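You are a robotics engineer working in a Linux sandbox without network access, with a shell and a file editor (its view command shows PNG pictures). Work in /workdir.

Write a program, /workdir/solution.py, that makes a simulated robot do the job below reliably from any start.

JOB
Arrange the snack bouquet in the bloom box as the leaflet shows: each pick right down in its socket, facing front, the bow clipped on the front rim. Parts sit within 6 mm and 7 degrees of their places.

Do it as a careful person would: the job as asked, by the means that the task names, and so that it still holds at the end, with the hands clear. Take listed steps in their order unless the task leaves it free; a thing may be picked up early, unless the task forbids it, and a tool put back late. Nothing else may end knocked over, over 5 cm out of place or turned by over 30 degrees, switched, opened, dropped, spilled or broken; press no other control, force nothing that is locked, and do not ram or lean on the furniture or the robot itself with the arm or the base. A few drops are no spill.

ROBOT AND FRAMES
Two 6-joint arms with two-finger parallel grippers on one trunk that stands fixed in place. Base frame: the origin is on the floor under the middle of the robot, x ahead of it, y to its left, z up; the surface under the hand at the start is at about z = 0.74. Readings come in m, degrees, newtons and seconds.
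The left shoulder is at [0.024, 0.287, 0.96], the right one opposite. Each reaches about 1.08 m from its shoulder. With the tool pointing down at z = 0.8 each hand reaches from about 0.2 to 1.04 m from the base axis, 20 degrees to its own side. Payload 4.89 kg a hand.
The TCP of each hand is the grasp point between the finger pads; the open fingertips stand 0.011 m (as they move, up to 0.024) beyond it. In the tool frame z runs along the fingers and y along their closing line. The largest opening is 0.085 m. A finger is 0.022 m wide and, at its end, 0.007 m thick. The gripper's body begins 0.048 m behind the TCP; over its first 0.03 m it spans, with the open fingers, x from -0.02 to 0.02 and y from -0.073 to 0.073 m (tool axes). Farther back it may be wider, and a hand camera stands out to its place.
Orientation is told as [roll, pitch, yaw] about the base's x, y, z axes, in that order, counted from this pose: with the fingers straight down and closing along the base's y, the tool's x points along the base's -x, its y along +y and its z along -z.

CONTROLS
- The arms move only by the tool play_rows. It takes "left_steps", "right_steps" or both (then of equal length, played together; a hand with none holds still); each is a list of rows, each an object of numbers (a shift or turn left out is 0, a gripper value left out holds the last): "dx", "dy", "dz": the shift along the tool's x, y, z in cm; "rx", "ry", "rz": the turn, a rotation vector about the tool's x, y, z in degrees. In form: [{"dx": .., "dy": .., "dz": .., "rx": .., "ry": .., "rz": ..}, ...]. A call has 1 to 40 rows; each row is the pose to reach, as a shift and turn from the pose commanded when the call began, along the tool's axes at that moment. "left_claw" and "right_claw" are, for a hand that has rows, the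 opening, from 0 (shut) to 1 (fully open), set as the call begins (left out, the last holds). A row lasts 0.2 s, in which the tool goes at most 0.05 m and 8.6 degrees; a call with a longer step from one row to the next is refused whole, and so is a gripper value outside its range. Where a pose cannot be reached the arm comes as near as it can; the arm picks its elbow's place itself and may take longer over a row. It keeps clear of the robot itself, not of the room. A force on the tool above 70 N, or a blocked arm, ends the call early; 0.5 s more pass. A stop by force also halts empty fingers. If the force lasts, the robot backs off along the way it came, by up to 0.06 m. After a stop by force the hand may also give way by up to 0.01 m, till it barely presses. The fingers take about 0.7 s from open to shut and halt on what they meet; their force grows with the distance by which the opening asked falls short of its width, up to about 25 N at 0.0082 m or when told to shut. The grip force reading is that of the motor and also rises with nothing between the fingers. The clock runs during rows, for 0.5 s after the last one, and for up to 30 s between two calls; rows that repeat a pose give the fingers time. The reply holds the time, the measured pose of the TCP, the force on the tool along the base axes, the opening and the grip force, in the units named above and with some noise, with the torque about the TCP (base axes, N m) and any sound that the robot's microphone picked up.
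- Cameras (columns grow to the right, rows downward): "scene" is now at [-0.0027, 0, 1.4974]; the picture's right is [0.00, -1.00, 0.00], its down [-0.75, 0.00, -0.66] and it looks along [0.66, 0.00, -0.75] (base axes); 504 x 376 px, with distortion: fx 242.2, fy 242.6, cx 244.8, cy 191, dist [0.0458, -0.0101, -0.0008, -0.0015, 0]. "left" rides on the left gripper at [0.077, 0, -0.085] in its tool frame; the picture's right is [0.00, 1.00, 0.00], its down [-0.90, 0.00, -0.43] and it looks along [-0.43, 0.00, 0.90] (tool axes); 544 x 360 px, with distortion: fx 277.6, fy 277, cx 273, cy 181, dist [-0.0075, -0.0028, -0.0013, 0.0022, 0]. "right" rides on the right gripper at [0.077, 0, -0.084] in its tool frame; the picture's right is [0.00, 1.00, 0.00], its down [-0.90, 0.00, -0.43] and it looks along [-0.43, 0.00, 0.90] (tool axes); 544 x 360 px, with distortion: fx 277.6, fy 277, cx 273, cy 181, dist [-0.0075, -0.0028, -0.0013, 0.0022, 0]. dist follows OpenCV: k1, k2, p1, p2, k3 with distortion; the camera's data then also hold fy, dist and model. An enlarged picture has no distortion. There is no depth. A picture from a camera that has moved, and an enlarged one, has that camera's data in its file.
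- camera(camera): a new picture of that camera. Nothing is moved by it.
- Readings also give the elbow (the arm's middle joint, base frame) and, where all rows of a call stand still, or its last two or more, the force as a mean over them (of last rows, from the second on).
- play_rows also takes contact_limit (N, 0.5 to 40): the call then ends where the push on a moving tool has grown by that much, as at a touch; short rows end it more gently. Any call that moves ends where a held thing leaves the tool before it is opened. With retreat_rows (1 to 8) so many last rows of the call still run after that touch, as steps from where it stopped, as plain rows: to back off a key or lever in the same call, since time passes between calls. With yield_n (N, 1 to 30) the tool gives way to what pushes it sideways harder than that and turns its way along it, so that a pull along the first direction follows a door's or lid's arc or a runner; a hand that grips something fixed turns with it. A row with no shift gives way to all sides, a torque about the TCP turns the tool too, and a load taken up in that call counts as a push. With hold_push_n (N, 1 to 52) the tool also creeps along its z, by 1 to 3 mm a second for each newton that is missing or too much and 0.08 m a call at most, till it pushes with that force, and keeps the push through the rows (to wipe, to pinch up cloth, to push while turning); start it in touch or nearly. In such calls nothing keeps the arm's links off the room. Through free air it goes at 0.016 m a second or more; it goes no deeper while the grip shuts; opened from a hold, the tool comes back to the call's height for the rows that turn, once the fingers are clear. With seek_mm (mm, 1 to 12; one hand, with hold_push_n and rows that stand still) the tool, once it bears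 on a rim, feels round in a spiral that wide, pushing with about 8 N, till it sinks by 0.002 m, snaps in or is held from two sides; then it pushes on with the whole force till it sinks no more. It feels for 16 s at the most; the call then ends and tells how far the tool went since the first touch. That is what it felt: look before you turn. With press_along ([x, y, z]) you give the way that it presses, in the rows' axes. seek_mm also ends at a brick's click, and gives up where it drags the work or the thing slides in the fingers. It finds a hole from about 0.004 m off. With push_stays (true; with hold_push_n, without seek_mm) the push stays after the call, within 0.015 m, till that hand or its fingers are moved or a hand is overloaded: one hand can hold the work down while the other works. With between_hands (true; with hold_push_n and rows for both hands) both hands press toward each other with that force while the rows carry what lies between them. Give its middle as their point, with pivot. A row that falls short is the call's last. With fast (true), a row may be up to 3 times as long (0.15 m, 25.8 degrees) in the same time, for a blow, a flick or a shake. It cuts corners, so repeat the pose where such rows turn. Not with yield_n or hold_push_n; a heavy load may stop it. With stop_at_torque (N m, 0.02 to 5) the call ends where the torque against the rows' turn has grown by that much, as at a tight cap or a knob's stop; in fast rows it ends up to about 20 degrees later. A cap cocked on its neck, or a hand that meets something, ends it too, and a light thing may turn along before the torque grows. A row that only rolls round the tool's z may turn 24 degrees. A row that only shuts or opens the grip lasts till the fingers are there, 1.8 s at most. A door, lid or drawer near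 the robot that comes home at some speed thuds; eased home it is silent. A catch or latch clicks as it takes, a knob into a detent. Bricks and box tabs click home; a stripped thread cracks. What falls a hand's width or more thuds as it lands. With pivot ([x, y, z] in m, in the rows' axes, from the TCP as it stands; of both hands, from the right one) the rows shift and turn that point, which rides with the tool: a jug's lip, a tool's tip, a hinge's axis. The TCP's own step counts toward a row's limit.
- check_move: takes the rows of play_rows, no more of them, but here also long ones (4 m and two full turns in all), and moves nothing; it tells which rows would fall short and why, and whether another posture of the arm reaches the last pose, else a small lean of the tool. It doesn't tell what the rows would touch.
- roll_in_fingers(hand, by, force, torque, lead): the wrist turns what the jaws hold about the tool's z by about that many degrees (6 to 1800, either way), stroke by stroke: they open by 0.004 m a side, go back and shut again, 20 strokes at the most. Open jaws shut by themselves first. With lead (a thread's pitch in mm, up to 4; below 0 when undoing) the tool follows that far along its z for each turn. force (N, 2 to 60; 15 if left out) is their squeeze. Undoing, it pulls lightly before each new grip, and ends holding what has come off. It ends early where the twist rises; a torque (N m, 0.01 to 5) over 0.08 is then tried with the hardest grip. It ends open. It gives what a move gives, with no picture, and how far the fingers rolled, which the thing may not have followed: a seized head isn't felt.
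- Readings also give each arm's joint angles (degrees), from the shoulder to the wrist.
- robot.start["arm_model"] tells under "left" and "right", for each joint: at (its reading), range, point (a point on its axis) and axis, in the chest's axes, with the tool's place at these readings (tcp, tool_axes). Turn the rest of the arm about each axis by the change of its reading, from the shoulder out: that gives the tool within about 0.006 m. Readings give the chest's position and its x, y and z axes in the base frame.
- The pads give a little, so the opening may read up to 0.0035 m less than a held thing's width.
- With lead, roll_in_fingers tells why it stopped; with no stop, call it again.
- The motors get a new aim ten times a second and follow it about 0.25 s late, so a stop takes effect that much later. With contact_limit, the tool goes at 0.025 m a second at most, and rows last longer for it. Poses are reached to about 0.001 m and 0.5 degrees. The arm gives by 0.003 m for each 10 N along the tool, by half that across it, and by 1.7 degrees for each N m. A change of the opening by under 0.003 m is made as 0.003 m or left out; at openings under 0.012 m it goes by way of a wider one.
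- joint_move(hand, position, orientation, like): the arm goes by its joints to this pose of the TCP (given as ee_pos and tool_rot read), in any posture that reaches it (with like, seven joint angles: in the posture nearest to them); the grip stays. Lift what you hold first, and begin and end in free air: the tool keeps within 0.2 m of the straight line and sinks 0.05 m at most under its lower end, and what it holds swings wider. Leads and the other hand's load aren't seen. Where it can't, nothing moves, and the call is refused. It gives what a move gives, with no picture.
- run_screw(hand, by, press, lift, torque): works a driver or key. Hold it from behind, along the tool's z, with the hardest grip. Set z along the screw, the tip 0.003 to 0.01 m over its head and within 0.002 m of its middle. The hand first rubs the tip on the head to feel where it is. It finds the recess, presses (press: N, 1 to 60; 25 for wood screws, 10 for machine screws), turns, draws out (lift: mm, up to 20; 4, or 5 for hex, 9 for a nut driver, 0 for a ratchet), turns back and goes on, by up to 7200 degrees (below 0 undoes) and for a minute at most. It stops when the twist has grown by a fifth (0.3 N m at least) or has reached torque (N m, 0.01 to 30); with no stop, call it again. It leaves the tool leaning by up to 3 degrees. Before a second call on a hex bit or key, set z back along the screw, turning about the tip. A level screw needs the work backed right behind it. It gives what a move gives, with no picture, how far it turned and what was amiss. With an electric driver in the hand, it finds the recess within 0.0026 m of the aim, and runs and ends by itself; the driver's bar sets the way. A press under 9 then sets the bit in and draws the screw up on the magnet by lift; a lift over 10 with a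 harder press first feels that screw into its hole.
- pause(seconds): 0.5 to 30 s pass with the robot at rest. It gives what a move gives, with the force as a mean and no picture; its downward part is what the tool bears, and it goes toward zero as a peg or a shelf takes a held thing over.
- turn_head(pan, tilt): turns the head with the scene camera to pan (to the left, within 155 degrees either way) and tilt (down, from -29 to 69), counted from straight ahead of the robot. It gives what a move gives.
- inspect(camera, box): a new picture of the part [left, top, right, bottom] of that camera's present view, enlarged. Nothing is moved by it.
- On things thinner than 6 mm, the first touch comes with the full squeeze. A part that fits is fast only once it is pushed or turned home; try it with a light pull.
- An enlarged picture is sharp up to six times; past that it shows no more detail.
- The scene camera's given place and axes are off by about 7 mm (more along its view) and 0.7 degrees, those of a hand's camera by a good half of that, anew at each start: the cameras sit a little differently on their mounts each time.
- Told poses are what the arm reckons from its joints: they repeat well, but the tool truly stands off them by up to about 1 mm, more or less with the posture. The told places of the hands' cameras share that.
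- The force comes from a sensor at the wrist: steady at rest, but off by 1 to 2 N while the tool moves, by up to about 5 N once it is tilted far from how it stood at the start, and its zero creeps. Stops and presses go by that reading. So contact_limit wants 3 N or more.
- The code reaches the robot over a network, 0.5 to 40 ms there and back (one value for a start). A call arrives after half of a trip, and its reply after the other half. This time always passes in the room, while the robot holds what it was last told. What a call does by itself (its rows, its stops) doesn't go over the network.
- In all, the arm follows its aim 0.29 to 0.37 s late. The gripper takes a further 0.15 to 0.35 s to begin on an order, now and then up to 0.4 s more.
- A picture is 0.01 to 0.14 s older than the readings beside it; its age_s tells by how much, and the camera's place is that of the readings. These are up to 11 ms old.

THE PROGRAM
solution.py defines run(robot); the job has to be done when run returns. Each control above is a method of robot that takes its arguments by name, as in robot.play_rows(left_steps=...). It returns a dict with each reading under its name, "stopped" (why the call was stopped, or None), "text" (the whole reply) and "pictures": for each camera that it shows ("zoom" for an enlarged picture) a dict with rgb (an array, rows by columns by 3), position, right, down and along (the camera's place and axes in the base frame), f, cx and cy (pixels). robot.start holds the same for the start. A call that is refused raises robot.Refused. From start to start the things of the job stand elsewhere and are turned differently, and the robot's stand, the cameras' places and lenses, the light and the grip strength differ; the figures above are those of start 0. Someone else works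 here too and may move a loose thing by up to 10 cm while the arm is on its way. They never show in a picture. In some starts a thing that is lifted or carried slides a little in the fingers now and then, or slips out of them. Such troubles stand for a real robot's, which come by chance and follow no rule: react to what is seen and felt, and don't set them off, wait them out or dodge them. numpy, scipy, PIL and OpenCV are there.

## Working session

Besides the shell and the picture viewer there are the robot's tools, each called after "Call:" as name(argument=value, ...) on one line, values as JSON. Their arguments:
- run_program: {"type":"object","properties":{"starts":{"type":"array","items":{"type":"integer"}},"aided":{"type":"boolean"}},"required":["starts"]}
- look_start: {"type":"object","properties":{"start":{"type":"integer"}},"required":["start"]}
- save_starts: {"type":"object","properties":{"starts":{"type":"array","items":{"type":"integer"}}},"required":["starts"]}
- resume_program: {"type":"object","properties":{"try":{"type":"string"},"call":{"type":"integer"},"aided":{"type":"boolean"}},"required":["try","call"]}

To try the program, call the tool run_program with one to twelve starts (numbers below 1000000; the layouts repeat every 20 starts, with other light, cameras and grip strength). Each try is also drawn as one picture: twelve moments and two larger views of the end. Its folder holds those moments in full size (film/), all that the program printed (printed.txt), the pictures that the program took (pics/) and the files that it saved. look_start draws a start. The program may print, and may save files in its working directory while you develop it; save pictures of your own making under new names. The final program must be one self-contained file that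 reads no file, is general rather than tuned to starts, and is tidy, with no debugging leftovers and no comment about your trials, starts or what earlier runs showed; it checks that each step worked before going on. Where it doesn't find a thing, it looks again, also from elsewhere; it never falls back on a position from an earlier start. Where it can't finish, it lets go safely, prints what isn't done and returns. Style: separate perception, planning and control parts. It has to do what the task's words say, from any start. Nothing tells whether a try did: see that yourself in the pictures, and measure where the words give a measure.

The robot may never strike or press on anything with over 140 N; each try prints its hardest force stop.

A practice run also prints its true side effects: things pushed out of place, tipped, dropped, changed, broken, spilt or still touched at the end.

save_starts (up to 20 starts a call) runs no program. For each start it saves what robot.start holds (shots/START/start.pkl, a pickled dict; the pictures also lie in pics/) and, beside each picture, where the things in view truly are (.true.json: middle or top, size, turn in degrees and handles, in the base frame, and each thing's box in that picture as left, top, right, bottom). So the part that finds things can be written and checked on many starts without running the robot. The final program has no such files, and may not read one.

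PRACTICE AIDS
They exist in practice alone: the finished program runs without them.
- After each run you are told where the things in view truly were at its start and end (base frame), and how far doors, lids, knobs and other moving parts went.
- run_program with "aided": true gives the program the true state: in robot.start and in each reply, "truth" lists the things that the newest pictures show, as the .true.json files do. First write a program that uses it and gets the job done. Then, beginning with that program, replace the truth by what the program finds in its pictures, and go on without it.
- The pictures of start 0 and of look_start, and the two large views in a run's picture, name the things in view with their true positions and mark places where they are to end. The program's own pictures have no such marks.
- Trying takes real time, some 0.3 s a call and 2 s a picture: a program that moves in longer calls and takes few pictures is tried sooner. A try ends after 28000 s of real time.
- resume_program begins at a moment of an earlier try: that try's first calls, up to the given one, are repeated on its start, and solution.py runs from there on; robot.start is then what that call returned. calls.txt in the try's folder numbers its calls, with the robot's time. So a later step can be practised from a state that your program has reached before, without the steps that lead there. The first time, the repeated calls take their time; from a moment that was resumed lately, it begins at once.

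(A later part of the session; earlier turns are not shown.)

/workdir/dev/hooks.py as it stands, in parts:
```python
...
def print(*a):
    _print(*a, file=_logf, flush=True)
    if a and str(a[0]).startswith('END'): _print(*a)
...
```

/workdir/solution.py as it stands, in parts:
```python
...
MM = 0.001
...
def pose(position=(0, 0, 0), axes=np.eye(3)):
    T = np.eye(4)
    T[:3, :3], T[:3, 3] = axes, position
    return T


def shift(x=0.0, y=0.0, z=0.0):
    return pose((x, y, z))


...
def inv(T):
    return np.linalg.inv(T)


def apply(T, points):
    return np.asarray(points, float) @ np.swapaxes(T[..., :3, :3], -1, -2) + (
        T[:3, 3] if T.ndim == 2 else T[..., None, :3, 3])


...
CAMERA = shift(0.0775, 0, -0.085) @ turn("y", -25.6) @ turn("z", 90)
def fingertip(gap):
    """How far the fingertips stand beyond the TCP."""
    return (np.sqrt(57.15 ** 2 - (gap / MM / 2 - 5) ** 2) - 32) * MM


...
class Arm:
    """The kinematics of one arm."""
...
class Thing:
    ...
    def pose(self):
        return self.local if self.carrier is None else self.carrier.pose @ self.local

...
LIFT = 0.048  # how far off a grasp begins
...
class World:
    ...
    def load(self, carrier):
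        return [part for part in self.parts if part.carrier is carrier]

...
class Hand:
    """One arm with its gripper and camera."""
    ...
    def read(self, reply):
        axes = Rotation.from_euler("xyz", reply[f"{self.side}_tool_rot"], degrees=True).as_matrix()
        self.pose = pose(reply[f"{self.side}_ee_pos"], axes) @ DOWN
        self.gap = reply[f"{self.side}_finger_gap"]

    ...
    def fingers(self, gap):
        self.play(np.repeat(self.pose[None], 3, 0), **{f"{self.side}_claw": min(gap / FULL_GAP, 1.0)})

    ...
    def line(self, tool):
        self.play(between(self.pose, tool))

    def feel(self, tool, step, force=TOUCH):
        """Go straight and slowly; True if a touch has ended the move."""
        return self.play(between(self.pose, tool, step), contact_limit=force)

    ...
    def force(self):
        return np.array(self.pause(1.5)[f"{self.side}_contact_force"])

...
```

View /workdir/runs/048_start150/film.png

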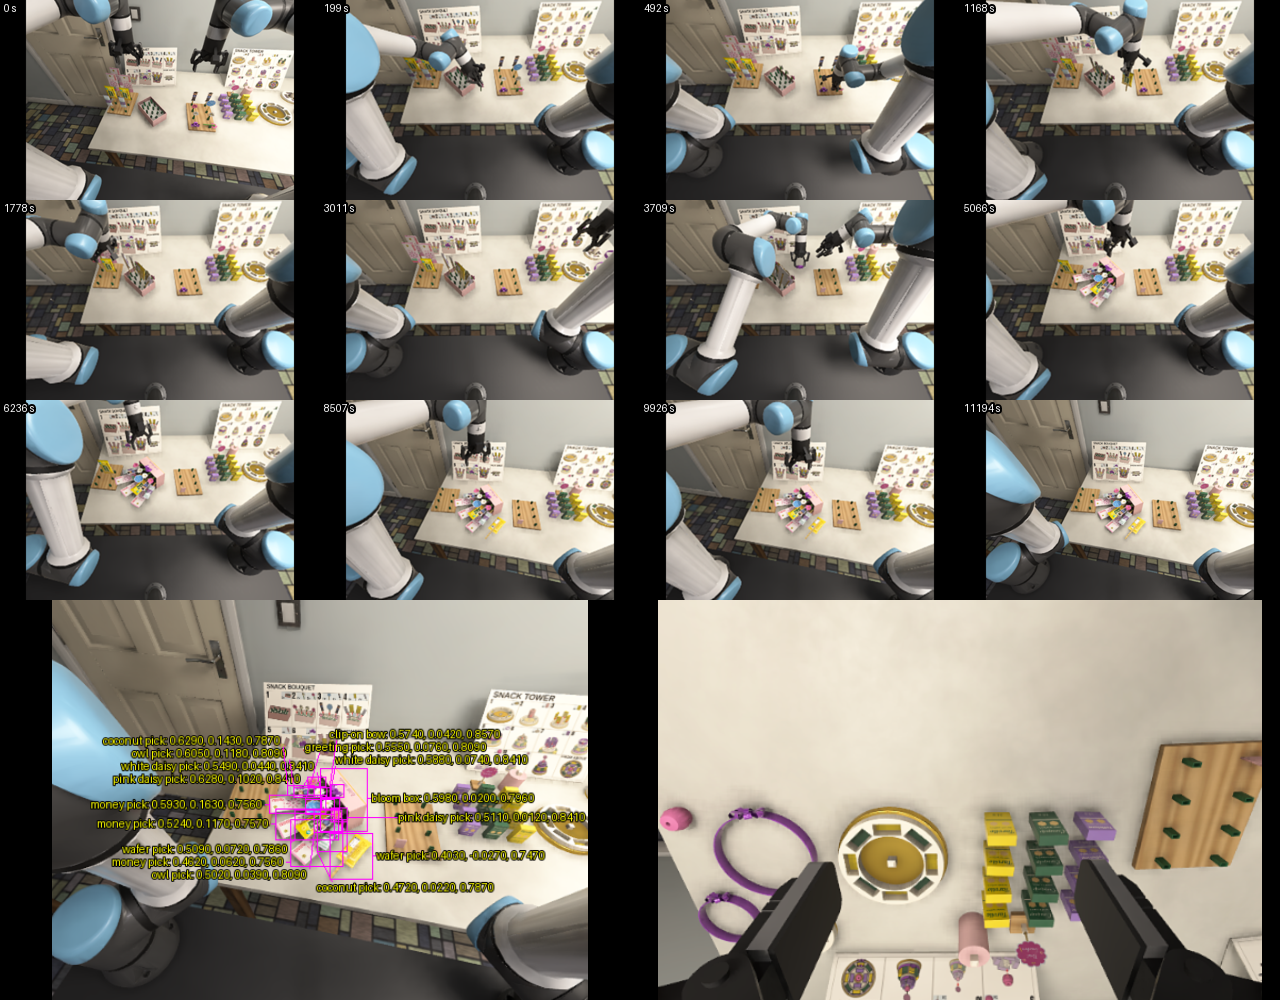

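```bash
cd /workdir; uniq -c runs/048_start150/printed.txt | head -40; ls runs/048_start150 | head; ls runs/048_start150/pics | wc -l; cat dev/calls.py dev/piclist.py dev/sheet.py; head -c 1500 runs/048_start150/calls.txt
```

```text
      1 Trouble: the fingers did not close on the pink daisy.
      1 Trouble: stopped in row 7 (right hand): the held thing left the tool; the commanded pose is now the measured one.
      1 Trouble: the greeting has slid in the fingers.
      1 Trouble: stopped in row 12 (left hand): the held thing left the tool; the commanded pose is now the measured one.
      1 Trouble: the wafer is not where it lay.
      2 The wafer is nowhere to be seen.
      1 Trouble: the money did not go into its seat.
      1 Trouble: stopped in row 15 (right hand): the held thing left the tool; the commanded pose is now the measured one.
      2 Trouble: the bow did not go into its seat.
      1 Trouble: stopped in row 8 (left hand): the held thing left the tool; the commanded pose is now the measured one.
      1 Trouble: stopped in row 11 (right hand): the held thing left the tool; the commanded pose is now the measured one.
      2 Trouble: no way to pick up the bow where it lies.
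     11 Trouble: the bow is not where it lay.
      1 Trouble: no way to pick up the bow where it lies.
      1 Trouble: the bow is not where it lay.
      1 The bow is nowhere to be seen.
      1 Trouble: the snack rack is not where it was.
      8 Trouble: no place to look from.
    123 Trouble: the bloom box is not where it was.
      1 Not done: in step 3, one wafer is not in its place.
      1 Not done: in step 5, one bow is not in its place.
calls.txt
film
film.png
pics
printed.txt
solution.py
3276
import sys,glob
d=glob.glob('/workdir/runs/'+sys.argv[1]+'*')[0]
L=[l.split() for l in open(d+'/calls.txt')]
for a,b in zip(sys.argv[2::2],sys.argv[3::2]):
    print(a,':',' '.join('%s%.1f'%({'play_rows':'r','pause':'P','inspect':'I','turn_head':'H'}[L[k][3]],float(L[k][1])-float(L[k-1][1])) for k in range(int(a)-1,int(b))))
import json,glob,re,sys
d=glob.glob('/workdir/runs/'+sys.argv[1]+'*')[0];a,b=map(float,sys.argv[2:4])
calls=[(int(l.split()[0]),float(l.split()[1]),l.split()[3]) for l in open(d+'/calls.txt')]
ins=[c for c in calls if c[2]=='inspect']
num=lambda f:int(re.findall(r'(\d+)_zoom',f)[0])
fs=sorted(glob.glob(d+'/pics/*_zoom.json'),key=num)
print(len(ins),len(fs));last=0
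for f,c in zip(fs,ins):
    if a<c[1]<b:
        j=json.load(open(f)); print('p%d c%d(+%d) %.0fs'%(num(f),c[0],c[0]-last,c[1]),' '.join('%.2f'%v for v in j['position']),end=' | ')
    last=c[0]
"""sheet.py RUN n n n ... : contact sheet of pics -> v.png"""
import sys,cv2,numpy as np,glob
d=glob.glob('/workdir/runs/'+sys.argv[1]+'*')[0]
ims=[]
for n in sys.argv[2:]:
    im=cv2.imread(glob.glob(f'{d}/pics/{int(n):03d}_*.png')[0]); im=cv2.resize(im,(480,318),interpolation=cv2.INTER_AREA)
    cv2.putText(im,n,(5,22),0,0.7,(0,255,255),2); ims.append(im)
while len(ims)%4: ims.append(ims[0]*0)
cv2.imwrite('/workdir/v.png',np.vstack([np.hstack(ims[i:i+4]) for i in range(0,len(ims),4)]))
1 3.9 s play_rows
2 8.1 s play_rows
3 9.2 s turn_head
4 9.2 s inspect
5 12.2 s turn_head
6 12.2 s inspect
7 17.1 s play_rows
8 17.1 s inspect
9 18.6 s play_rows
10 18.6 s inspect
11 20.3 s play_rows
12 20.3 s inspect
13 25.9 s play_rows
14 29.3 s play_rows
15 29.3 s inspect
16 31.0 s play_rows
17 31.0 s inspect
18 32.6 s play_rows
19 32.6 s inspect
20 36.8 s play_rows
21 43.2 s play_rows
22 43.2 s inspect
23 45.2 s play_rows
24 45.3 s inspect
25 48.5 s play_rows
26 48.5 s inspect
27 51.8 s play_rows
28 51.8 s inspect
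29 53.9 s play_rows
30 53.9 s inspect
31 57.1 s play_rows
32 57.1 s inspect
33 63.1 s play_rows
34 65.5 s play_rows
35 68.8 s play_rows
36 75.4 s play_rows
37 75.4 s inspect
38 79.0 s play_rows
39 79.1 s inspect
40 81.1 s play_rows
41 81.1 s inspect
42 83.6 s play_rows
43 83.6 s inspect
44 87.7 s play_rows
45 87.7 s inspect
46 89.7 s play_rows
47 89.7 s inspect
48 100.6 s play_rows
49 100.6 s inspect
50 104.3 s play_rows
51 104.3 s inspect
52 108.2 s play_rows
53 108.2 s inspect
54 113.2 s play_rows
55 116.5 s play_rows
56 116.5 s inspect
57 120.8 s play_rows
58 120.8 s inspect
59 124.0 s play_rows
60 124.0 s inspect
61 128.9 s play_rows
62 132.5 s play_rows
63 132.6 s inspect
64 134.9 s play_rows
65 136.7 s play_rows
66 142.5 s play_rows
67 144.5 s play_rows
68 146.6 s play_rows
69 149.8 s play_rows
70 151.4 s play_rows
71 151.4 s inspect
72 155.2 s play_rows
73 158.4 s play_rows
74 163.5 s play_rows
75 163.5 s inspect
76 165.8 s play_rows
77 167.6 s play_rows
7
```

```bash
cd /workdir
python3 dev/piclist.py 048_start150 800 1150; echo; echo; python3 dev/piclist.py 048_start146 0 2000 | cut -c1-9000 | tail -c 6500
```

```text
1635 1635
p380 c331(+2) 806s 0.43 -0.08 1.03 | p382 c333(+2) 810s 0.67 -0.15 0.98 | p388 c339(+6) 831s 0.59 -0.08 0.89 | p397 c347(+8) 855s 0.28 -0.13 1.04 | p400 c350(+3) 864s 0.66 -0.08 1.04 | p402 c352(+2) 865s 0.50 -0.21 0.87 | p417 c366(+14) 912s 0.41 -0.27 0.97 | p419 c368(+2) 915s 0.63 -0.09 0.97 | p421 c370(+2) 916s 0.47 0.00 1.01 | p425 c374(+4) 932s 0.49 0.04 1.16 | p428 c377(+3) 936s 0.49 0.04 1.04 | p435 c383(+6) 954s 0.59 -0.27 0.97 | p437 c385(+2) 957s 0.71 -0.07 0.97 | p439 c387(+2) 958s 0.52 0.00 1.01 | p443 c391(+4) 973s 0.49 0.04 1.16 | p446 c394(+3) 977s 0.49 0.04 1.05 | p460 c407(+13) 1012s 0.64 -0.09 1.02 | p470 c417(+10) 1042s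 0.69 0.16 0.94 | p475 c421(+4) 1049s 0.46 0.03 0.96 | p477 c423(+2) 1050s 0.61 -0.08 1.02 | p483 c429(+6) 1064s 0.54 0.08 1.18 | p487 c433(+4) 1069s 0.58 0.12 1.06 | p502 c447(+14) 1111s 0.74 0.10 1.11 | p504 c449(+2) 1113s 0.72 0.20 1.11 | p506 c451(+2) 1118s 0.31 0.16 1.18 | p508 c453(+2) 1122s 0.43 -0.11 1.18 | p510 c455(+2) 1126s 0.58 0.30 1.11 | 

169 169
p5 c4(+4) 9s -0.00 0.00 1.50 | p7 c6(+2) 12s -0.02 0.00 1.48 | p10 c8(+2) 16s 0.47 -0.20 1.21 | p12 c10(+2) 18s 0.46 -0.16 1.21 | p14 c12(+2) 20s 0.44 -0.20 1.18 | p19 c15(+3) 30s 0.42 -0.04 1.21 | p21 c17(+2) 32s 0.40 -0.01 1.21 | p23 c19(+2) 33s 0.40 -0.05 1.18 | p30 c24(+5) 50s 0.71 -0.02 1.04 | p33 c26(+2) 53s 0.68 0.00 1.04 | p35 c28(+2) 55s 0.66 -0.00 1.04 | p38 c30(+2) 59s 0.64 -0.06 1.04 | p40 c32(+2) 62s 0.68 -0.08 1.04 | p43 c34(+2) 64s 0.70 -0.08 1.04 | p49 c38(+4) 82s 0.69 -0.06 1.04 | p51 c40(+2) 84s 0.67 -0.08 1.04 | p53 c42(+2) 86s 0.64 -0.08 1.04 | p56 c44(+2) 91s 0.62 -0.01 1.04 | p58 c46(+2) 93s 0.64 0.00 1.04 | p60 c48(+2) 95s 0.66 0.00 1.04 | p63 c50(+2) 106s 0.79 -0.39 1.10 | p65 c52(+2) 110s 0.60 -0.29 1.10 | p68 c54(+2) 114s 0.71 -0.10 1.10 | p72 c57(+3) 123s 0.55 0.41 1.15 | p74 c59(+2) 127s 0.48 0.13 1.10 | p77 c61(+2) 130s 0.64 0.06 1.15 | p81 c64(+3) 140s 0.62 -0.24 1.03 | p91 c72(+8) 160s 0.62 -0.24 1.04 | p96 c76(+4) 166s 0.71 -0.07 0.96 | p110 c87(+11) 200s 0.65 -0.03 0.94 | p114 c91(+4) 208s 0.39 0.03 0.96 | p116 c93(+2) 209s 0.39 -0.18 0.91 | p124 c99(+6) 223s 0.43 -0.01 0.89 | p126 c101(+2) 225s 0.43 -0.01 0.89 | p140 c113(+12) 256s 0.66 -0.12 1.02 | p151 c122(+9) 284s 0.71 -0.02 0.96 | p155 c126(+4) 290s 0.45 0.09 0.96 | p157 c128(+2) 292s 0.44 -0.10 0.97 | p163 c133(+5) 303s 0.53 -0.04 1.05 | p165 c135(+2) 305s 0.53 -0.04 0.99 | p179 c147(+12) 335s 0.68 -0.22 1.02 | p189 c156(+9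) 362s 0.71 -0.02 0.96 | p193 c160(+4) 370s 0.45 0.09 0.96 | p195 c162(+2) 371s 0.44 -0.11 0.97 | p201 c167(+5) 384s 0.61 -0.07 1.07 | p203 c169(+2) 386s 0.61 -0.07 1.01 | p216 c181(+12) 418s 0.73 -0.46 1.13 | p219 c183(+2) 422s 0.50 -0.34 1.05 | p221 c185(+2) 426s 0.60 -0.17 1.05 | p223 c187(+2) 435s 0.64 -0.45 0.94 | p225 c189(+2) 438s 0.47 -0.44 0.99 | p227 c191(+2) 443s 0.55 -0.13 0.99 | p230 c193(+2) 453s 0.64 -0.45 0.94 | p232 c195(+2) 458s 0.47 -0.24 0.94 | p234 c197(+2) 461s 0.56 -0.17 0.94 | p242 c204(+7) 484s 0.56 -0.26 0.90 | p253 c214(+10) 510s -0.00 -0.00 1.50 | p255 c216(+2) 516s 0.71 -0.15 1.19 | p257 c218(+2) 519s 0.60 -0.12 1.19 | p259 c220(+2) 524s 0.65 0.06 1.19 | p263 c223(+3) 532s -0.01 -0.03 1.50 | p265 c225(+2) 537s 0.77 -0.35 1.17 | p267 c227(+2) 540s 0.67 -0.33 1.17 | p269 c229(+2) 545s 0.72 -0.14 1.17 | p272 c232(+3) 552s -0.01 0.03 1.50 | p276 c235(+3) 560s 0.67 0.29 1.17 | p278 c237(+2) 566s 0.49 0.19 1.17 | p280 c239(+2) 568s 0.55 0.13 1.17 | p283 c242(+3) 578s 0.64 -0.45 0.94 | p285 c244(+2) 582s 0.45 -0.31 0.94 | p287 c246(+2) 586s 0.55 -0.13 0.99 | p291 c249(+3) 595s 0.58 -0.28 0.91 | p296 c254(+5) 607s 0.57 -0.27 0.91 | p300 c258(+4) 619s 0.69 -0.10 1.08 | p306 c263(+5) 631s 0.32 -0.10 1.08 | p308 c265(+2) 632s 0.51 -0.14 1.01 | p321 c277(+12) 678s 0.57 -0.37 0.96 | p323 c279(+2) 681s 0.74 -0.20 0.96 | p325 c281(+2) 682s 0.56 -0.04 0.92 | p328 c284(+3) 694s 0.61 -0.12 1.05 | p332 c287(+3) 698s 0.65 -0.08 0.98 | p346 c300(+13) 739s 0.83 -0.11 1.10 | p348 c302(+2) 742s 0.65 -0.26 1.10 | p350 c304(+2) 746s 0.41 -0.13 1.17 | p352 c306(+2) 750s 0.65 0.13 1.10 | p354 c308(+2) 758s 0.83 -0.35 1.02 | p366 c319(+11) 792s 0.71 -0.02 0.96 | p368 c321(+2) 795s 0.45 0.09 0.96 | p370 c323(+2) 796s 0.59 -0.19 1.02 | p375 c328(+5) 809s 0.62 -0.04 1.12 |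 p378 c331(+3) 812s 0.62 -0.04 1.06 | p393 c345(+14) 851s 0.74 -0.20 1.02 | p403 c354(+9) 878s 0.71 -0.02 0.97 | p407 c358(+4) 885s 0.45 0.09 0.97 | p409 c360(+2) 886s 0.44 -0.10 1.01 | p414 c365(+5) 899s 0.58 -0.03 1.16 | p417 c368(+3) 903s 0.58 -0.03 1.04 | p430 c380(+12) 933s 0.78 -0.09 1.02 | p442 c391(+11) 964s 0.65 0.07 0.98 | p446 c395(+4) 973s 0.42 0.19 1.00 | p448 c397(+2) 974s 0.40 0.01 1.06 | p453 c402(+5) 985s 0.60 -0.06 1.18 | p457 c406(+4) 992s 0.68 -0.06 1.06 | p471 c419(+13) 1027s 0.82 -0.14 1.11 | p473 c421(+2) 1029s 0.77 -0.25 1.18 | p475 c423(+2) 1033s 0.42 -0.11 1.18 | p477 c425(+2) 1037s 0.60 0.14 1.11 | p481 c429(+4) 1050s 0.48 0.33 1.11 | p492 c439(+10) 1080s 0.48 -0.34 0.97 | p495 c442(+3) 1086s 0.67 -0.16 0.95 | p497 c444(+2) 1087s 0.54 -0.06 1.07 | p501 c448(+4) 1100s 0.51 0.02 1.20 | p504 c451(+3) 1105s 0.51 0.02 1.08 | p518 c464(+13) 1136s 0.52 0.24 1.11 | p527 c473(+9) 1164s 0.45 -0.40 0.97 | p530 c476(+3) 1169s 0.65 -0.32 0.95 | p532 c478(+2) 1170s 0.59 -0.17 1.07 | p537 c482(+4) 1184s 0.57 0.01 1.27 | p541 c486(+4) 1191s 0.65 -0.03 1.11 | p553 c498(+12) 1222s 0.43 0.29 1.12 | p563 c507(+9) 1249s 0.36 -0.31 0.96 | p565 c509(+2) 1253s 0.62 -0.25 0.94 | p567 c511(+2) 1254s 0.54 -0.10 1.05 | p571 c515(+4) 1268s 0.42 0.04 1.18 | p575 c519(+4) 1276s 0.42 0.04 1.02 | p590 c533(+14) 1315s 0.42 0.23 1.09 | p603 c546(+13) 1350s 0.67 -0.11 0.98 | p607 c550(+4) 1358s 0.54 0.12 1.00 | p609 c552(+2) 1359s 0.42 -0.02 1.05 | p614 c557(+5) 1371s 0.62 -0.06 1.22 | p618 c561(+4) 1379s 0.74 -0.06 1.06 | p632 c574(+13) 1413s 0.83 -0.12 1.12 | p634 c576(+2) 1415s 0.76 -0.20 1.12 | p636 c578(+2) 1420s 0.46 -0.03 1.12 | p638 c580(+2) 1423s 0.61 0.16 1.12 | p642 c584(+4) 1437s 0.54 0.35 1.13 | p653 c594(+10) 1466s 0.46 -0.33 0.96 | p655 c596(+2) 1469s 0.68 -0.24 0.96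 | p657 c598(+2) 1470s 0.57 -0.11 1.12 | p661 c602(+4) 1484s 0.45 0.06 1.27 | p664 c605(+3) 1489s 0.45 0.06 1.11 | p677 c618(+13) 1520s 0.58 0.39 1.12 | p688 c628(+10) 1551s 0.45 -0.36 0.98 | p690 c630(+2) 1554s 0.68 -0.24 0.96 | p692 c632(+2) 1556s 0.58 -0.10 1.12 | p696 c636(+4) 1569s 0.55 0.06 1.35 | p698 c638(+2) 1573s 0.59 0.02 1.14 | p710 c650(+12) 1603s 0.52 0.35 1.07 | p721 c660(+10) 1634s 0.45 -0.37 0.98 | p723 c662(+2) 1638s 0.68 -0.24 0.96 | p725 c664(+2) 1639s 0.61 -0.08 1.07 | p729 c668(+4) 1654s 0.58 0.07 1.28 | p732 c671(+3) 1660s 0.70 -0.01 1.11 | p745 c684(+13) 1699s 0.83 -0.11 1.14 | p747 c686(+2) 1701s 0.78 -0.22 1.20 | p749 c688(+2) 1707s 0.47 0.04 1.14 | p751 c690(+2) 1710s 0.61 0.18 1.14 | p756 c694(+4) 1719s 0.49 -0.24 0.88 | p757 c695(+1) 1719s 0.49 -0.24 0.88 | p768 c706(+11) 1748s 0.39 -0.04 0.97 | p772 c710(+4) 1757s 0.68 -0.14 0.95 | p774 c712(+2) 1758s 0.39 -0.31 0.87 | p780 c718(+6) 1774s 0.60 -0.24 0.90 | p782 c720(+2) 1776s 0.60 -0.24 0.87 | p801 c738(+18) 1817s 0.50 -0.23 1.17 | p813 c750(+12) 1856s 0.82 -0.16 1.08 | p815 c752(+2) 1861s 0.44 -0.18 1.15 | p817 c754(+2) 1863s 0.41 -0.06 1.15 | p821 c758(+4) 1871s 0.70 0.13 1.08 | 
```

View /workdir/runs/048_start146/film.png

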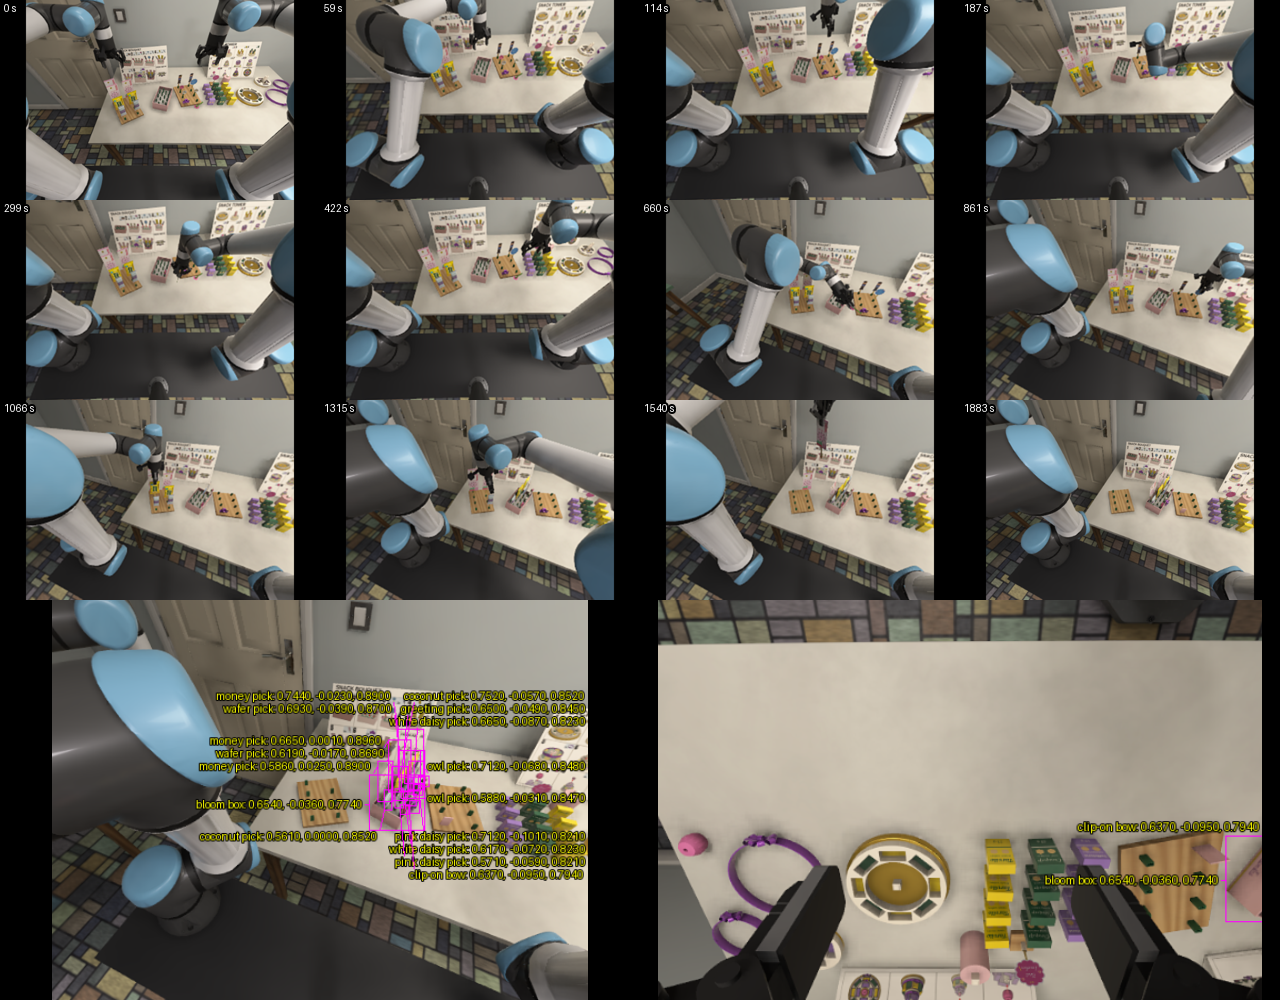

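```bash
cd /workdir && python3 dev/calls.py 048_start146 198 215 246 258; ls runs/048_start146/pics | sed -n 1,5p; ls runs/048_start146/film; ls runs/048_start146/pics | awk -F_ '$1>=240 && $1<=256'; python3 dev/sheet.py 048_start146 230 232 234 242 283 285 287 291 296
```

```text
198 : r7.7 r2.4 r2.1 r4.1 r2.5 r4.9 I0.0 r5.8 r1.1 r1.6 r1.9 r3.3 r4.4 r3.9 r2.5 H1.1 I0.1 r6.3
246 : I0.0 r6.1 r2.8 I0.0 r5.7 r1.1 r1.9 r3.7 I0.0 r2.2 r2.9 r6.9 I0.1
000_left.json
000_left.png
000_right.json
000_right.png
000_scene.json
00_0s.png
01_59s.png
02_114s.png
03_187s.png
04_299s.png
05_422s.png
06_660s.png
07_861s.png
08_1066s.png
09_1315s.png
10_1540s.png
11_1883s.png
242_zoom.json
242_zoom.png
253_zoom.json
253_zoom.png
255_zoom.json
255_zoom.png
```

View /workdir/v.png

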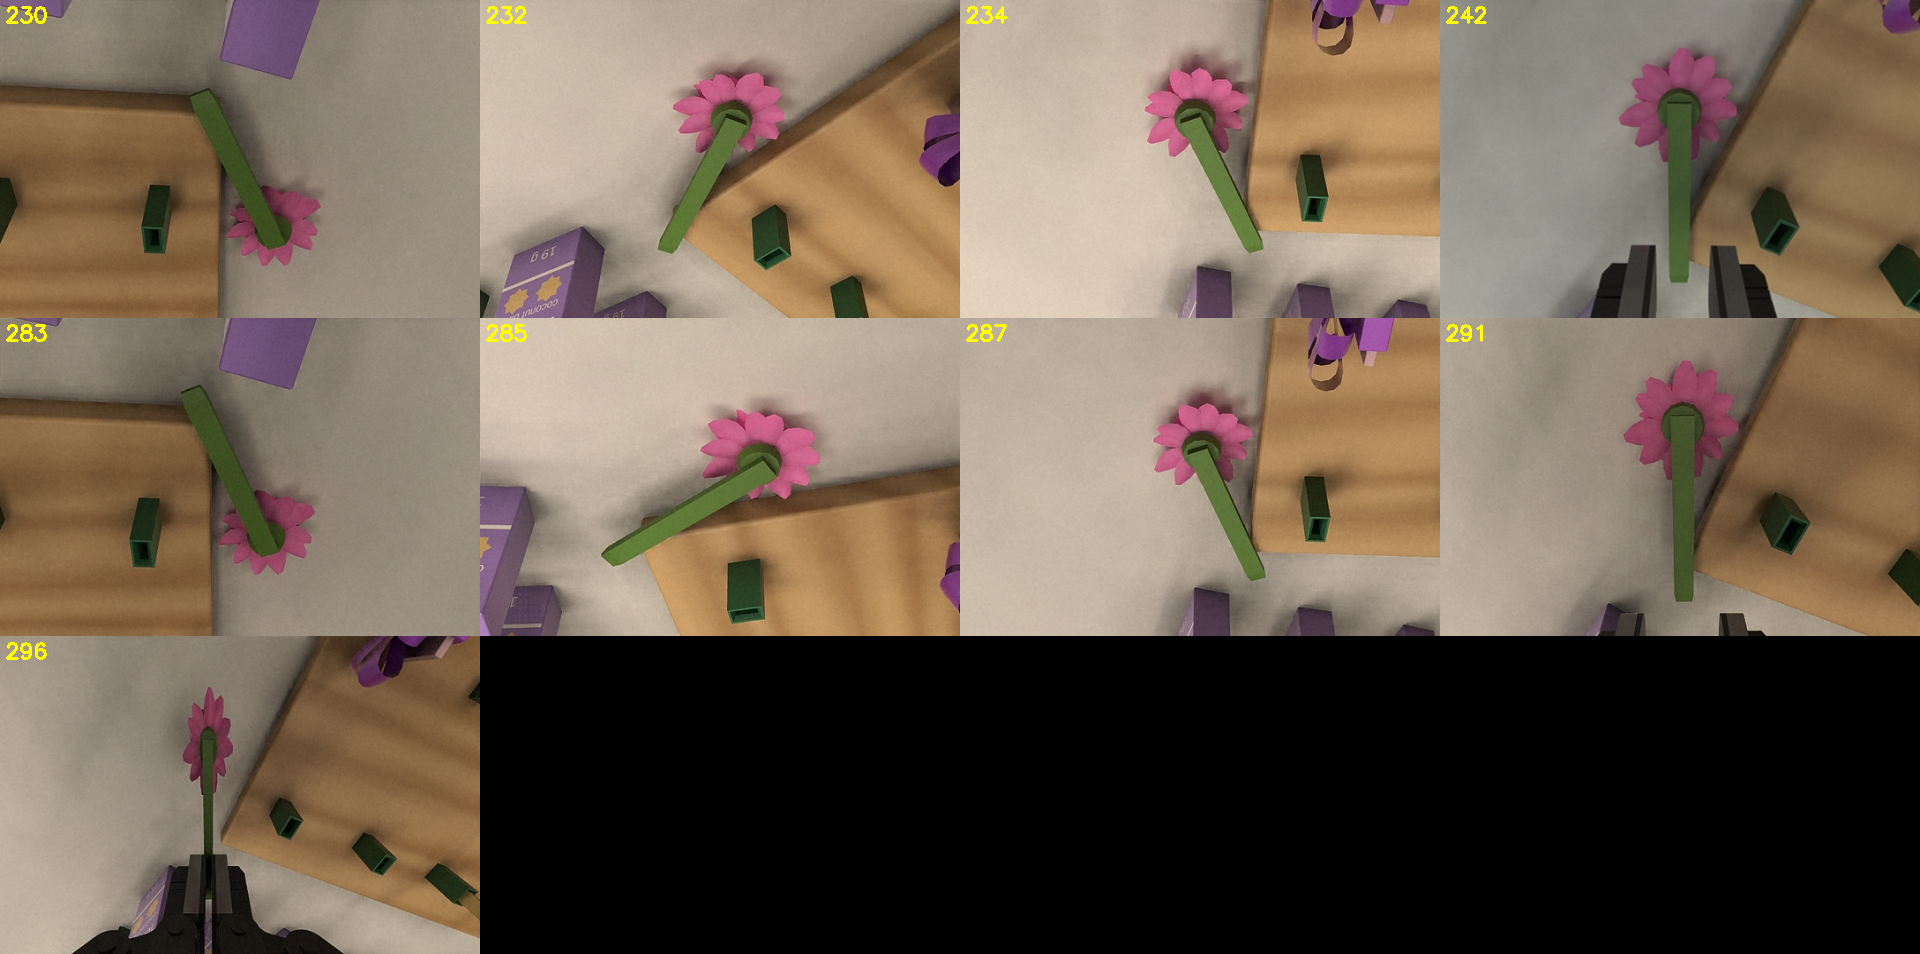

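```bash
cd /workdir && cat dev/lib.py | head -60; cat > /tmp/a.py <<'E'
import json,numpy as np
exec(open('/workdir/solution.py').read())
np.set_printoptions(precision=3,suppress=True)
for n in (242,291):
    j=json.load(open(f'/workdir/runs/048_start146/pics/{n}_zoom.json'))
    C=pose(j['position'],Rotation.from_matrix(np.column_stack([j[k] for k in('right','down','along')])).as_matrix())
    T=C@inv(CAMERA); G=T@shift(z=LIFT); print(G)
    for gap in (0.022,0.015,0.008):
        print(gap,apply(G,[(x,s*(gap/2+t),fingertip(gap)) for s in(-1,1) for x in(-.011,.011) for t in (0,.007)])[:,2])
E
python3 /tmp/a.py
```

```text
import glob,pickle,time,sys
_src=''.join(open(f).read() for f in sorted(glob.glob('/workdir/src/*.py')))
open('/tmp/_all.py','w').write(_src)
exec(compile(_src,'/tmp/_all.py','exec'))
np.set_printoptions(precision=2,suppress=True,linewidth=170)
def rpy(p,r): return pose(p,Rotation.from_euler('xyz',r,degrees=True).as_matrix())@DOWN
def ld(f,cam=None,known=None):
    p=pickle.load(open(f,'rb'));k=Solids() if known is None else known
    if 'ee' in p:k=k+gripper(p['gap']).grown(.001).at(rpy(p['ee'],p['rot']))
    v=View(p,cam or Camera(),k);v.raw=p;return v
def draw(v,solids,T=np.eye(4),im=None,sc=2,col=(255,255,0),step=1.5*MM):
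    if im is None:im=cv2.resize(np.clip(v.image*180,0,255).astype(np.uint8)[:,:,::-1],None,fx=sc,fy=sc,interpolation=cv2.INTER_CUBIC)
    s=solids.at(T);s=Solids(s.poses,s.halves,np.where(s.colours=='','x',s.colours))
    P,_,_=outline(s,edge_points(s,step),Solids(),v.pose[:3,3]);P=P[apply(inv(v.pose),P)[:,2]>.01]
    for u in (v.project(P)+.5)*sc-.5:cv2.circle(im,(int(round(u[0])),int(round(u[1]))),0 if sc<2 else 1,col,-1)
    return im
def mont(ims,cols,out='/workdir/v.png',sc=1,rot=True):
    ims=[i[::-1,::-1] if rot else i for i in ims]
    h=max(i.shape[0] for i in ims);w=max(i.shape[1] for i in ims)
    ims=[cv2.copyMakeBorder(np.ascontiguousarray(i),0,h-i.shape[0],0,w-i.shape[1],0) for i in ims]
    while len(ims)%cols: ims.append(np.zeros_like(ims[0]))
    m=np.vstack([np.hstack(ims[i:i+cols]) for i in range(0,len(ims),cols)])
    if sc!=1:m=cv2.resize(m,None,fx=sc,fy=sc,interpolation=cv2.INTER_CUBIC if sc>1 else cv2.INTER_AREA)
    cv2.imwrite(out,m)
def yaw(T): return np.degrees(np.arctan2(T[1,0],T[0,0]))
def tbox(truth):
    t=[t for t in truth if t['name']=='bloom box'][0];return shift(*t['centre'][:2],TABLE)@turn('z',t['yaw'])
def track(truth,i):
    if i==0:t=[t for t in truth if t['name']=='greeting pick'][0];return shift(*t['centre'][:2],TABLE)@turn('z',t['yaw'])@shift(-.048,-.03)
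    w=[t for t in truth if t['name']=='wafer pick'];return shift(*np.mean([t['centre'][:2] for t in w],0),TABLE)@turn('z',w[0]['yaw'])@shift(0,.039)
_CAMS={}
def lv(run,n,cam=None):
    """view n of a run folder"""
    d=pickle.load(open(f'{rdir(run)}/v{n:03d}.pk','rb'));p=dict(d['pic']);p['rgb']=cv2.imdecode(np.frombuffer(p['png'],np.uint8),1)
    c=cam or Camera()
    if cam is None: c.mount=d['mount']
    c.casts=list(d['casts'][:-1]);v=View(p,c,Solids(*d['known']),d['slack']);v.raw=d;v.id=n;return v
def rdir(run): return run if '/' in str(run) else sorted(glob.glob(f'/workdir/runs/{run}*'))[0]
def groups(views,pattern,T,blur): return [(n,w,round(float(likeness(views,[(n,w,p)],T[None],blur)[0]),2)) for n,w,p in pattern]
KINDS={k.name:k for k in (PINK_DAISY,WHITE_DAISY,OWL,GREETING,COCONUT,WAFER,MONEY,BOW,BOX,RACKS[0][0],RACKS[1][0])}
class H:
    def __init__(s,side,p=None,gap=.085):
        s.side=side;s.arm=Arm(side);s.gap=gap;s.trail=[];s.home=shift(.4,.62*s.arm.sign,1.12)@DOWN;s.pose=s.home if p is None else p
    solids=Hand.solids
def world_of(w,hands=None,clutter=None):
    W=World([H(k,*(hands[k] if hands else ())) for k in ('left','right')]);by={h.side:h for h in W.hands};by[None]=None
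    for n,T,c,*fl in w['things']:
        t=Thing(KINDS[n],T,by[c]);t.home,t.pinched=fl or (c=='bloom box',c in('left','right') and n!='bow' and abs(T[1,0])>.7)
        if t.home: t.local=min((s for st in LEAFLET for k,s in st),key=lambda s:apart(s,T)[0])
        if n=='bloom box':W.box=by[n]=t
        elif 'rack' in n:W.racks.append(t);by[n]=t
        else:W.parts.append(t)
    W.bare=w['bare'];W.missing=[Thing(KINDS[n],pose(p)) for n,p in w['missing']]
    W.clutter=Solids() if clutter is None else Solids(*clutter,['']*len(clutter[1]))
    return W
def endw(run):
    e=pickle.load(open(rdir(run)+'/end.pk','rb'));return world_of(e['world'],None,e['clutter'])
def resid(v,solids,T,im=None,sc=2,reach=3,step=3*MM):
    """draws matched edge points: green <1px, yellow else, red none; returns im, list"""
    if im is None:im=cv2.resize(np.clip(v.image*180,0,255).astype(np.uint8)[:,:,::-1],None,fx=sc,fy=sc,interpolation=cv2.INTER_CUBIC)
[[-0.587  0.809  0.026  0.61 ]
 [ 0.809  0.587 -0.033 -0.322]
 [-0.042  0.001 -0.999  0.775]
 [ 0.     0.     0.     1.   ]]
0.022 [0.75  0.75  0.749 0.749 0.75  0.75  0.749 0.749]
0.015 [0.75  0.75  0.749 0.749 0.75  0.75  0.749 0.749]
0.008 [0.75  0.75  0.749 0.749 0.75  0.75  0.749 0.749]
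[[-0.579  0.815  0.013  0.625]
 [ 0.815  0.579 -0.014 -0.346]
 [-0.019  0.002 -1.     0.776]
 [ 0.     0.     0.     1.   ]]
0.022 [0.752 0.752 0.751 0.751 0.752 0.752 0.751 0.751]
0.015 [0.751 0.751 0.751 0.751 0.751 0.751 0.751 0.751]
0.008 [0.751 0.751 0.751 0.751 0.751 0.751 0.751 0.751]
```

```bash
cd /workdir && cat > /tmp/exp.py <<'E'


def run(robot):
    np.set_printoptions(precision=4, suppress=True)
    hand = Hand.__new__(Hand)
    hand.robot, hand.side, hand.arm, hand.trail = robot, "left", Arm("left"), []
    hand.read(robot.start)
    play = robot.play_rows
    def logged(**k):
        r = play(**k)
        print("   ", r["left_ee_pos"], r["left_contact_force"], r["left_finger_gap"], r["left_finger_force"], r["stopped"])
        return r
    class R:
        Refused = robot.Refused
        play_rows = staticmethod(logged)
        pause = robot.pause
    hand.robot = R
    top = hand.pose.copy(); goal = top @ shift(z=LIFT); gap = hand.gap
    print("free", hand.force(), gap)
    for back in BACKS:
        print("back", back)
        try:
            hand.feel(goal, 2 * MM)
            hand.line(hand.pose @ shift(z=fingertip(hand.gap) - fingertip(0.008) - back))
            print("  rest", hand.force())
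            hand.fingers(0)
            print("  rest", hand.force())
        except Trouble as t:
            print("TROUBLE", t)
        hand.fingers(gap)
        hand.line(top)
BACKS = (0, 0, 0, 0.0005, 0.001)
E
cat src/*.py /tmp/exp.py > solution.py
```

```text
(no output)
```

Call:
resume_program(try="048_start146", call=203)

```text
start 146: the program crashed; ended at 534 s after 21 calls; force stops 1, the hardest at 70 N; side effects: bq pink1 is still touched; picture: runs/049_start146/film.png
truly, at the start (base frame, m): bloom box middle [0.655, -0.036, 0.774], turned -17.0 degrees; pink daisy pick middle [0.604, -0.315, 0.749], turned -144.0 degrees; white daisy pick middle [0.669, -0.199, 0.801], turned -78.0 degrees; white daisy pick middle [0.688, -0.293, 0.801], turned -78.0 degrees; pink daisy pick middle [0.727, -0.187, 0.801], turned -78.0 degrees; owl pick middle [0.792, -0.174, 0.828], turned -78.0 degrees; greeting pick middle [0.753, -0.28, 0.823], turned -78.0 degrees; owl pick middle [0.811, -0.268, 0.828], turned -78.0 degrees; coconut pick middle [0.461, 0.229, 0.837], turned -60.0 degrees; wafer pick middle [0.513, 0.259, 0.848], turned -60.0 degrees; wafer pick middle [0.561, 0.175, 0.848], turned -60.0 degrees; coconut pick middle [0.509, 0.146, 0.837], turned -60.0 degrees; money pick middle [0.568, 0.29, 0.874], turned -60.0 degrees; money pick middle [0.616, 0.207, 0.874], turned -60.0 degrees; money pick middle [0.621, 0.32, 0.874], turned -60.0 degrees; clip-on bow middle [0.611, -0.211, 0.786], turned -78.0 degrees
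truly, at the end (base frame, m): bloom box middle [0.654, -0.036, 0.774], turned -17.0 degrees; pink daisy pick middle [0.611, -0.33, 0.749], turned -142.0 degrees; white daisy pick middle [0.618, -0.073, 0.823], turned -17.0 degrees; pink daisy pick middle [0.571, -0.059, 0.821], turned -13.0 degrees; owl pick middle [0.794, -0.173, 0.828], turned -78.0 degrees; greeting pick middle [0.756, -0.279, 0.823], turned -78.0 degrees; coconut pick middle [0.461, 0.229, 0.837], turned -60.0 degrees; wafer pick middle [0.513, 0.259, 0.848], turned -60.0 degrees; wafer pick middle [0.561, 0.175, 0.848], turned -60.0 degrees; coconut pick middle [0.509, 0.146, 0.837], turned -60.0 degrees; money pick middle [0.568, 0.29, 0.874], turned -60.0 degrees; money pick middle [0.616, 0.207, 0.874], turned -60.0 degrees; money pick middle [0.621, 0.32, 0.874], turned -60.0 degrees; clip-on bow middle [0.614, -0.212, 0.786], turned -78.0 degrees; coconut snack box middle [0.62, -0.407, 0.771], turned -91.0 degrees; coconut snack box middle [0.675, -0.407, 0.771], turned -87.0 degrees
-0.5, 2.1] 0.0152 0.0 stopped in row 26 (left hand): the force on the tool changed by as much as was asked; the commanded pose now lies on the row's line, as far along as the tool got
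    [0.609, -0.3216, 0.7777] [-0.8, -0.4, 1.7] 0.0152 0.0 None
  rest [-0.9 -0.5  1.6]
    [0.609, -0.3216, 0.7777] [-0.9, -0.6, 1.6] 0.0035 40.7 None
  rest [-0.7 -0.4  1.5]
    [0.609, -0.3216, 0.7778] [-0.8, -0.5, 1.4] 0.0148 0.0 None
    [0.6087, -0.3211, 0.8228] [-1.0, -0.9, -0.5] 0.0148 0.0 None
back 0
    [0.6093, -0.3218, 0.7776] [-0.6, -0.7, 0.4] 0.0148 0.2 stopped in row 26 (left hand): the force on the tool changed by as much as was asked; the commanded pose now lies on the row's line, as far along as the tool got
    [0.6094, -0.3218, 0.7777] [-0.6, -0.7, 0.3] 0.0148 0.1 None
  rest [-0.4 -0.8  0.2]
    [0.6093, -0.322, 0.7788] [-1.5, -0.9, 3.2] 0.0 35.9 None
  rest [-1.4 -1.   3.3]
    [0.6093, -0.3218, 0.7779] [-1.3, -1.1, 0.6] 0.0148 0.2 None
    [0.6088, -0.321, 0.8228] [-0.8, -0.6, -0.2] 0.0148 0.0 None
back 0
    [0.6092, -0.3217, 0.7774] [-0.6, -0.3, 1.3] 0.0148 0.0 stopped in row 26 (left hand): the force on the tool changed by as much as was asked; the commanded pose now lies on the row's line, as far along as the tool got
    [0.6093, -0.3217, 0.7775] [-0.6, -0.2, 0.8] 0.0148 0.0 None
  rest [-0.6 -0.2  0.6]
    [0.6092, -0.3217, 0.7776] [-0.6, -0.7, 0.8] 0.0039 40.6 None
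  rest [-0.5 -0.7  0.7]
    [0.6091, -0.3217, 0.7775] [-1.1, -0.7, 0.6] 0.0148 0.0 stopped in row 1 (left hand): the force on the tool passed its limit at 70 N (the readings are from after the stop); the commanded pose is now the measured one
Traceback (most recent call last):
  File "solution.py", line 2269, in run
    hand.fingers(gap)
    ~~~~~~~~~~~~^^^^^
  File "solution.py", line 1482, in fingers
    self.play(np.repeat(self.pose[None], 3, 0), **{f"{self.side}_claw": min(gap / FULL_GAP, 1.0)})
    ~~~~~~~~~^^^^^^^^^^^^^^^^^^^^^^^^^^^^^^^^^^^^^^^^^^^^^^^^^^^^^^^^^^^^^^^^^^^^^^^^^^^^^^^^^^^^^
  File "solution.py", line 1478, in play
    raise Trouble(why) if "left the tool" in why else Bump(why)
<run_path>.Bump: stopped in row 1 (left hand): the force on the tool passed its limit at 70 N (the readings are from after the stop); the commanded pose is now the measured one
```

```bash
cd /workdir; python3 dev/piclist.py 048_start150 1126 1700
```

```text
1635 1635
p510 c455(+2) 1126s 0.58 0.30 1.11 | p520 c465(+10) 1156s 0.50 -0.30 0.97 | p523 c468(+3) 1161s 0.64 -0.07 0.95 | p525 c470(+2) 1162s 0.39 -0.13 1.07 | p530 c474(+4) 1178s 0.54 0.11 1.22 | p533 c477(+3) 1182s 0.54 0.11 1.10 | p546 c490(+13) 1212s 0.58 0.36 1.11 | p557 c500(+10) 1235s 0.76 0.39 1.13 | p559 c502(+2) 1241s 0.38 0.23 1.13 | p561 c504(+2) 1244s 0.64 0.08 1.13 | p563 c506(+2) 1251s 0.58 0.46 1.13 | p566 c509(+3) 1257s 0.45 0.25 1.05 | p569 c512(+3) 1264s 0.76 0.24 1.13 | p571 c514(+2) 1275s 0.51 0.49 1.15 | p573 c516(+2) 1281s 0.62 0.10 1.10 | p575 c518(+2) 1283s 0.73 0.12 1.15 | p577 c520(+2) 1294s 0.62 0.46 1.10 | p580 c522(+2) 1296s 0.52 0.49 1.15 | p582 c524(+2) 1298s 0.42 0.44 1.15 | p584 c526(+2) 1303s 0.53 0.10 1.10 | p586 c528(+2) 1305s 0.62 0.10 1.10 | p588 c530(+2) 1307s 0.73 0.12 1.15 |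 p591 c533(+3) 1322s 0.61 0.12 1.12 | p593 c535(+2) 1324s 0.60 0.17 1.20 | p595 c537(+2) 1330s 0.48 0.04 1.20 | p597 c539(+2) 1338s 0.53 0.48 1.09 | p599 c541(+2) 1343s 0.49 0.14 1.09 | p601 c543(+2) 1346s 0.64 0.08 1.13 | p603 c545(+2) 1356s 0.69 0.49 1.13 | p605 c547(+2) 1358s 0.53 0.48 1.09 | p607 c549(+2) 1362s 0.48 0.33 1.07 | p610 c551(+2) 1365s 0.49 0.14 1.09 | p612 c553(+2) 1367s 0.64 0.08 1.13 | p614 c555(+2) 1370s 0.69 0.19 1.17 | p617 c558(+3) 1384s 0.71 0.29 1.12 | p619 c560(+2) 1389s 0.38 0.20 1.13 | p621 c562(+2) 1394s 0.63 0.07 1.05 | p624 c565(+3) 1405s 0.53 0.50 1.12 | p626 c567(+2) 1410s 0.45 0.16 1.07 | p628 c569(+2) 1413s 0.64 0.07 1.12 | p630 c571(+2) 1422s 0.53 0.46 1.08 | p632 c573(+2) 1426s 0.45 0.16 1.08 | p634 c575(+2) 1429s 0.63 0.07 1.13 | p637 c577(+2) 1438s 0.53 0.46 1.09 | p639 c579(+2) 1443s 0.44 0.15 1.08 | p641 c581(+2) 1446s 0.63 0.07 1.13 | p643 c583(+2) 1456s 0.69 0.48 1.13 | p645 c585(+2) 1459s 0.53 0.46 1.08 | p647 c587(+2) 1461s 0.47 0.39 1.04 | p649 c589(+2) 1465s 0.45 0.15 1.08 | p651 c591(+2) 1468s 0.63 0.07 1.13 | p653 c593(+2) 1470s 0.73 0.13 1.13 | p655 c595(+2) 1477s 0.52 0.29 1.10 | p666 c606(+11) 1507s 0.40 -0.27 0.96 | p668 c608(+2) 1511s 0.60 -0.09 0.94 | p670 c610(+2) 1512s 0.33 -0.07 1.03 | p674 c613(+3) 1525s 0.46 0.00 1.23 | p678 c617(+4) 1532s 0.47 0.04 1.07 | p692 c631(+14) 1564s 0.52 0.48 1.06 | p702 c641(+10) 1594s 0.33 -0.21 0.94 | p706 c644(+3) 1600s 0.59 -0.27 0.96 | p708 c646(+2) 1601s 0.59 -0.06 0.99 | p712 c650(+4) 1617s 0.58 0.07 1.20 | p716 c654(+4) 1624s 0.58 0.15 1.04 | p733 c671(+17) 1662s 0.58 0.46 1.12 | p736 c674(+3) 1668s 0.44 0.24 1.05 | p739 c677(+3) 1675s 0.76 0.23 1.12 | p742 c679(+2) 1686s 0.53 0.46 1.10 | p744 c681(+2) 1689s 0.44 0.35 1.05 | p747 c684(+3) 1695s 0.62 0.10 1.10 | 
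```

```bash
cd /workdir; python3 dev/sheet.py 048_start150 546 557 559 561 563 566 569 571 573 575 577 580 582 584 586 588
```

```text
(no output)
```

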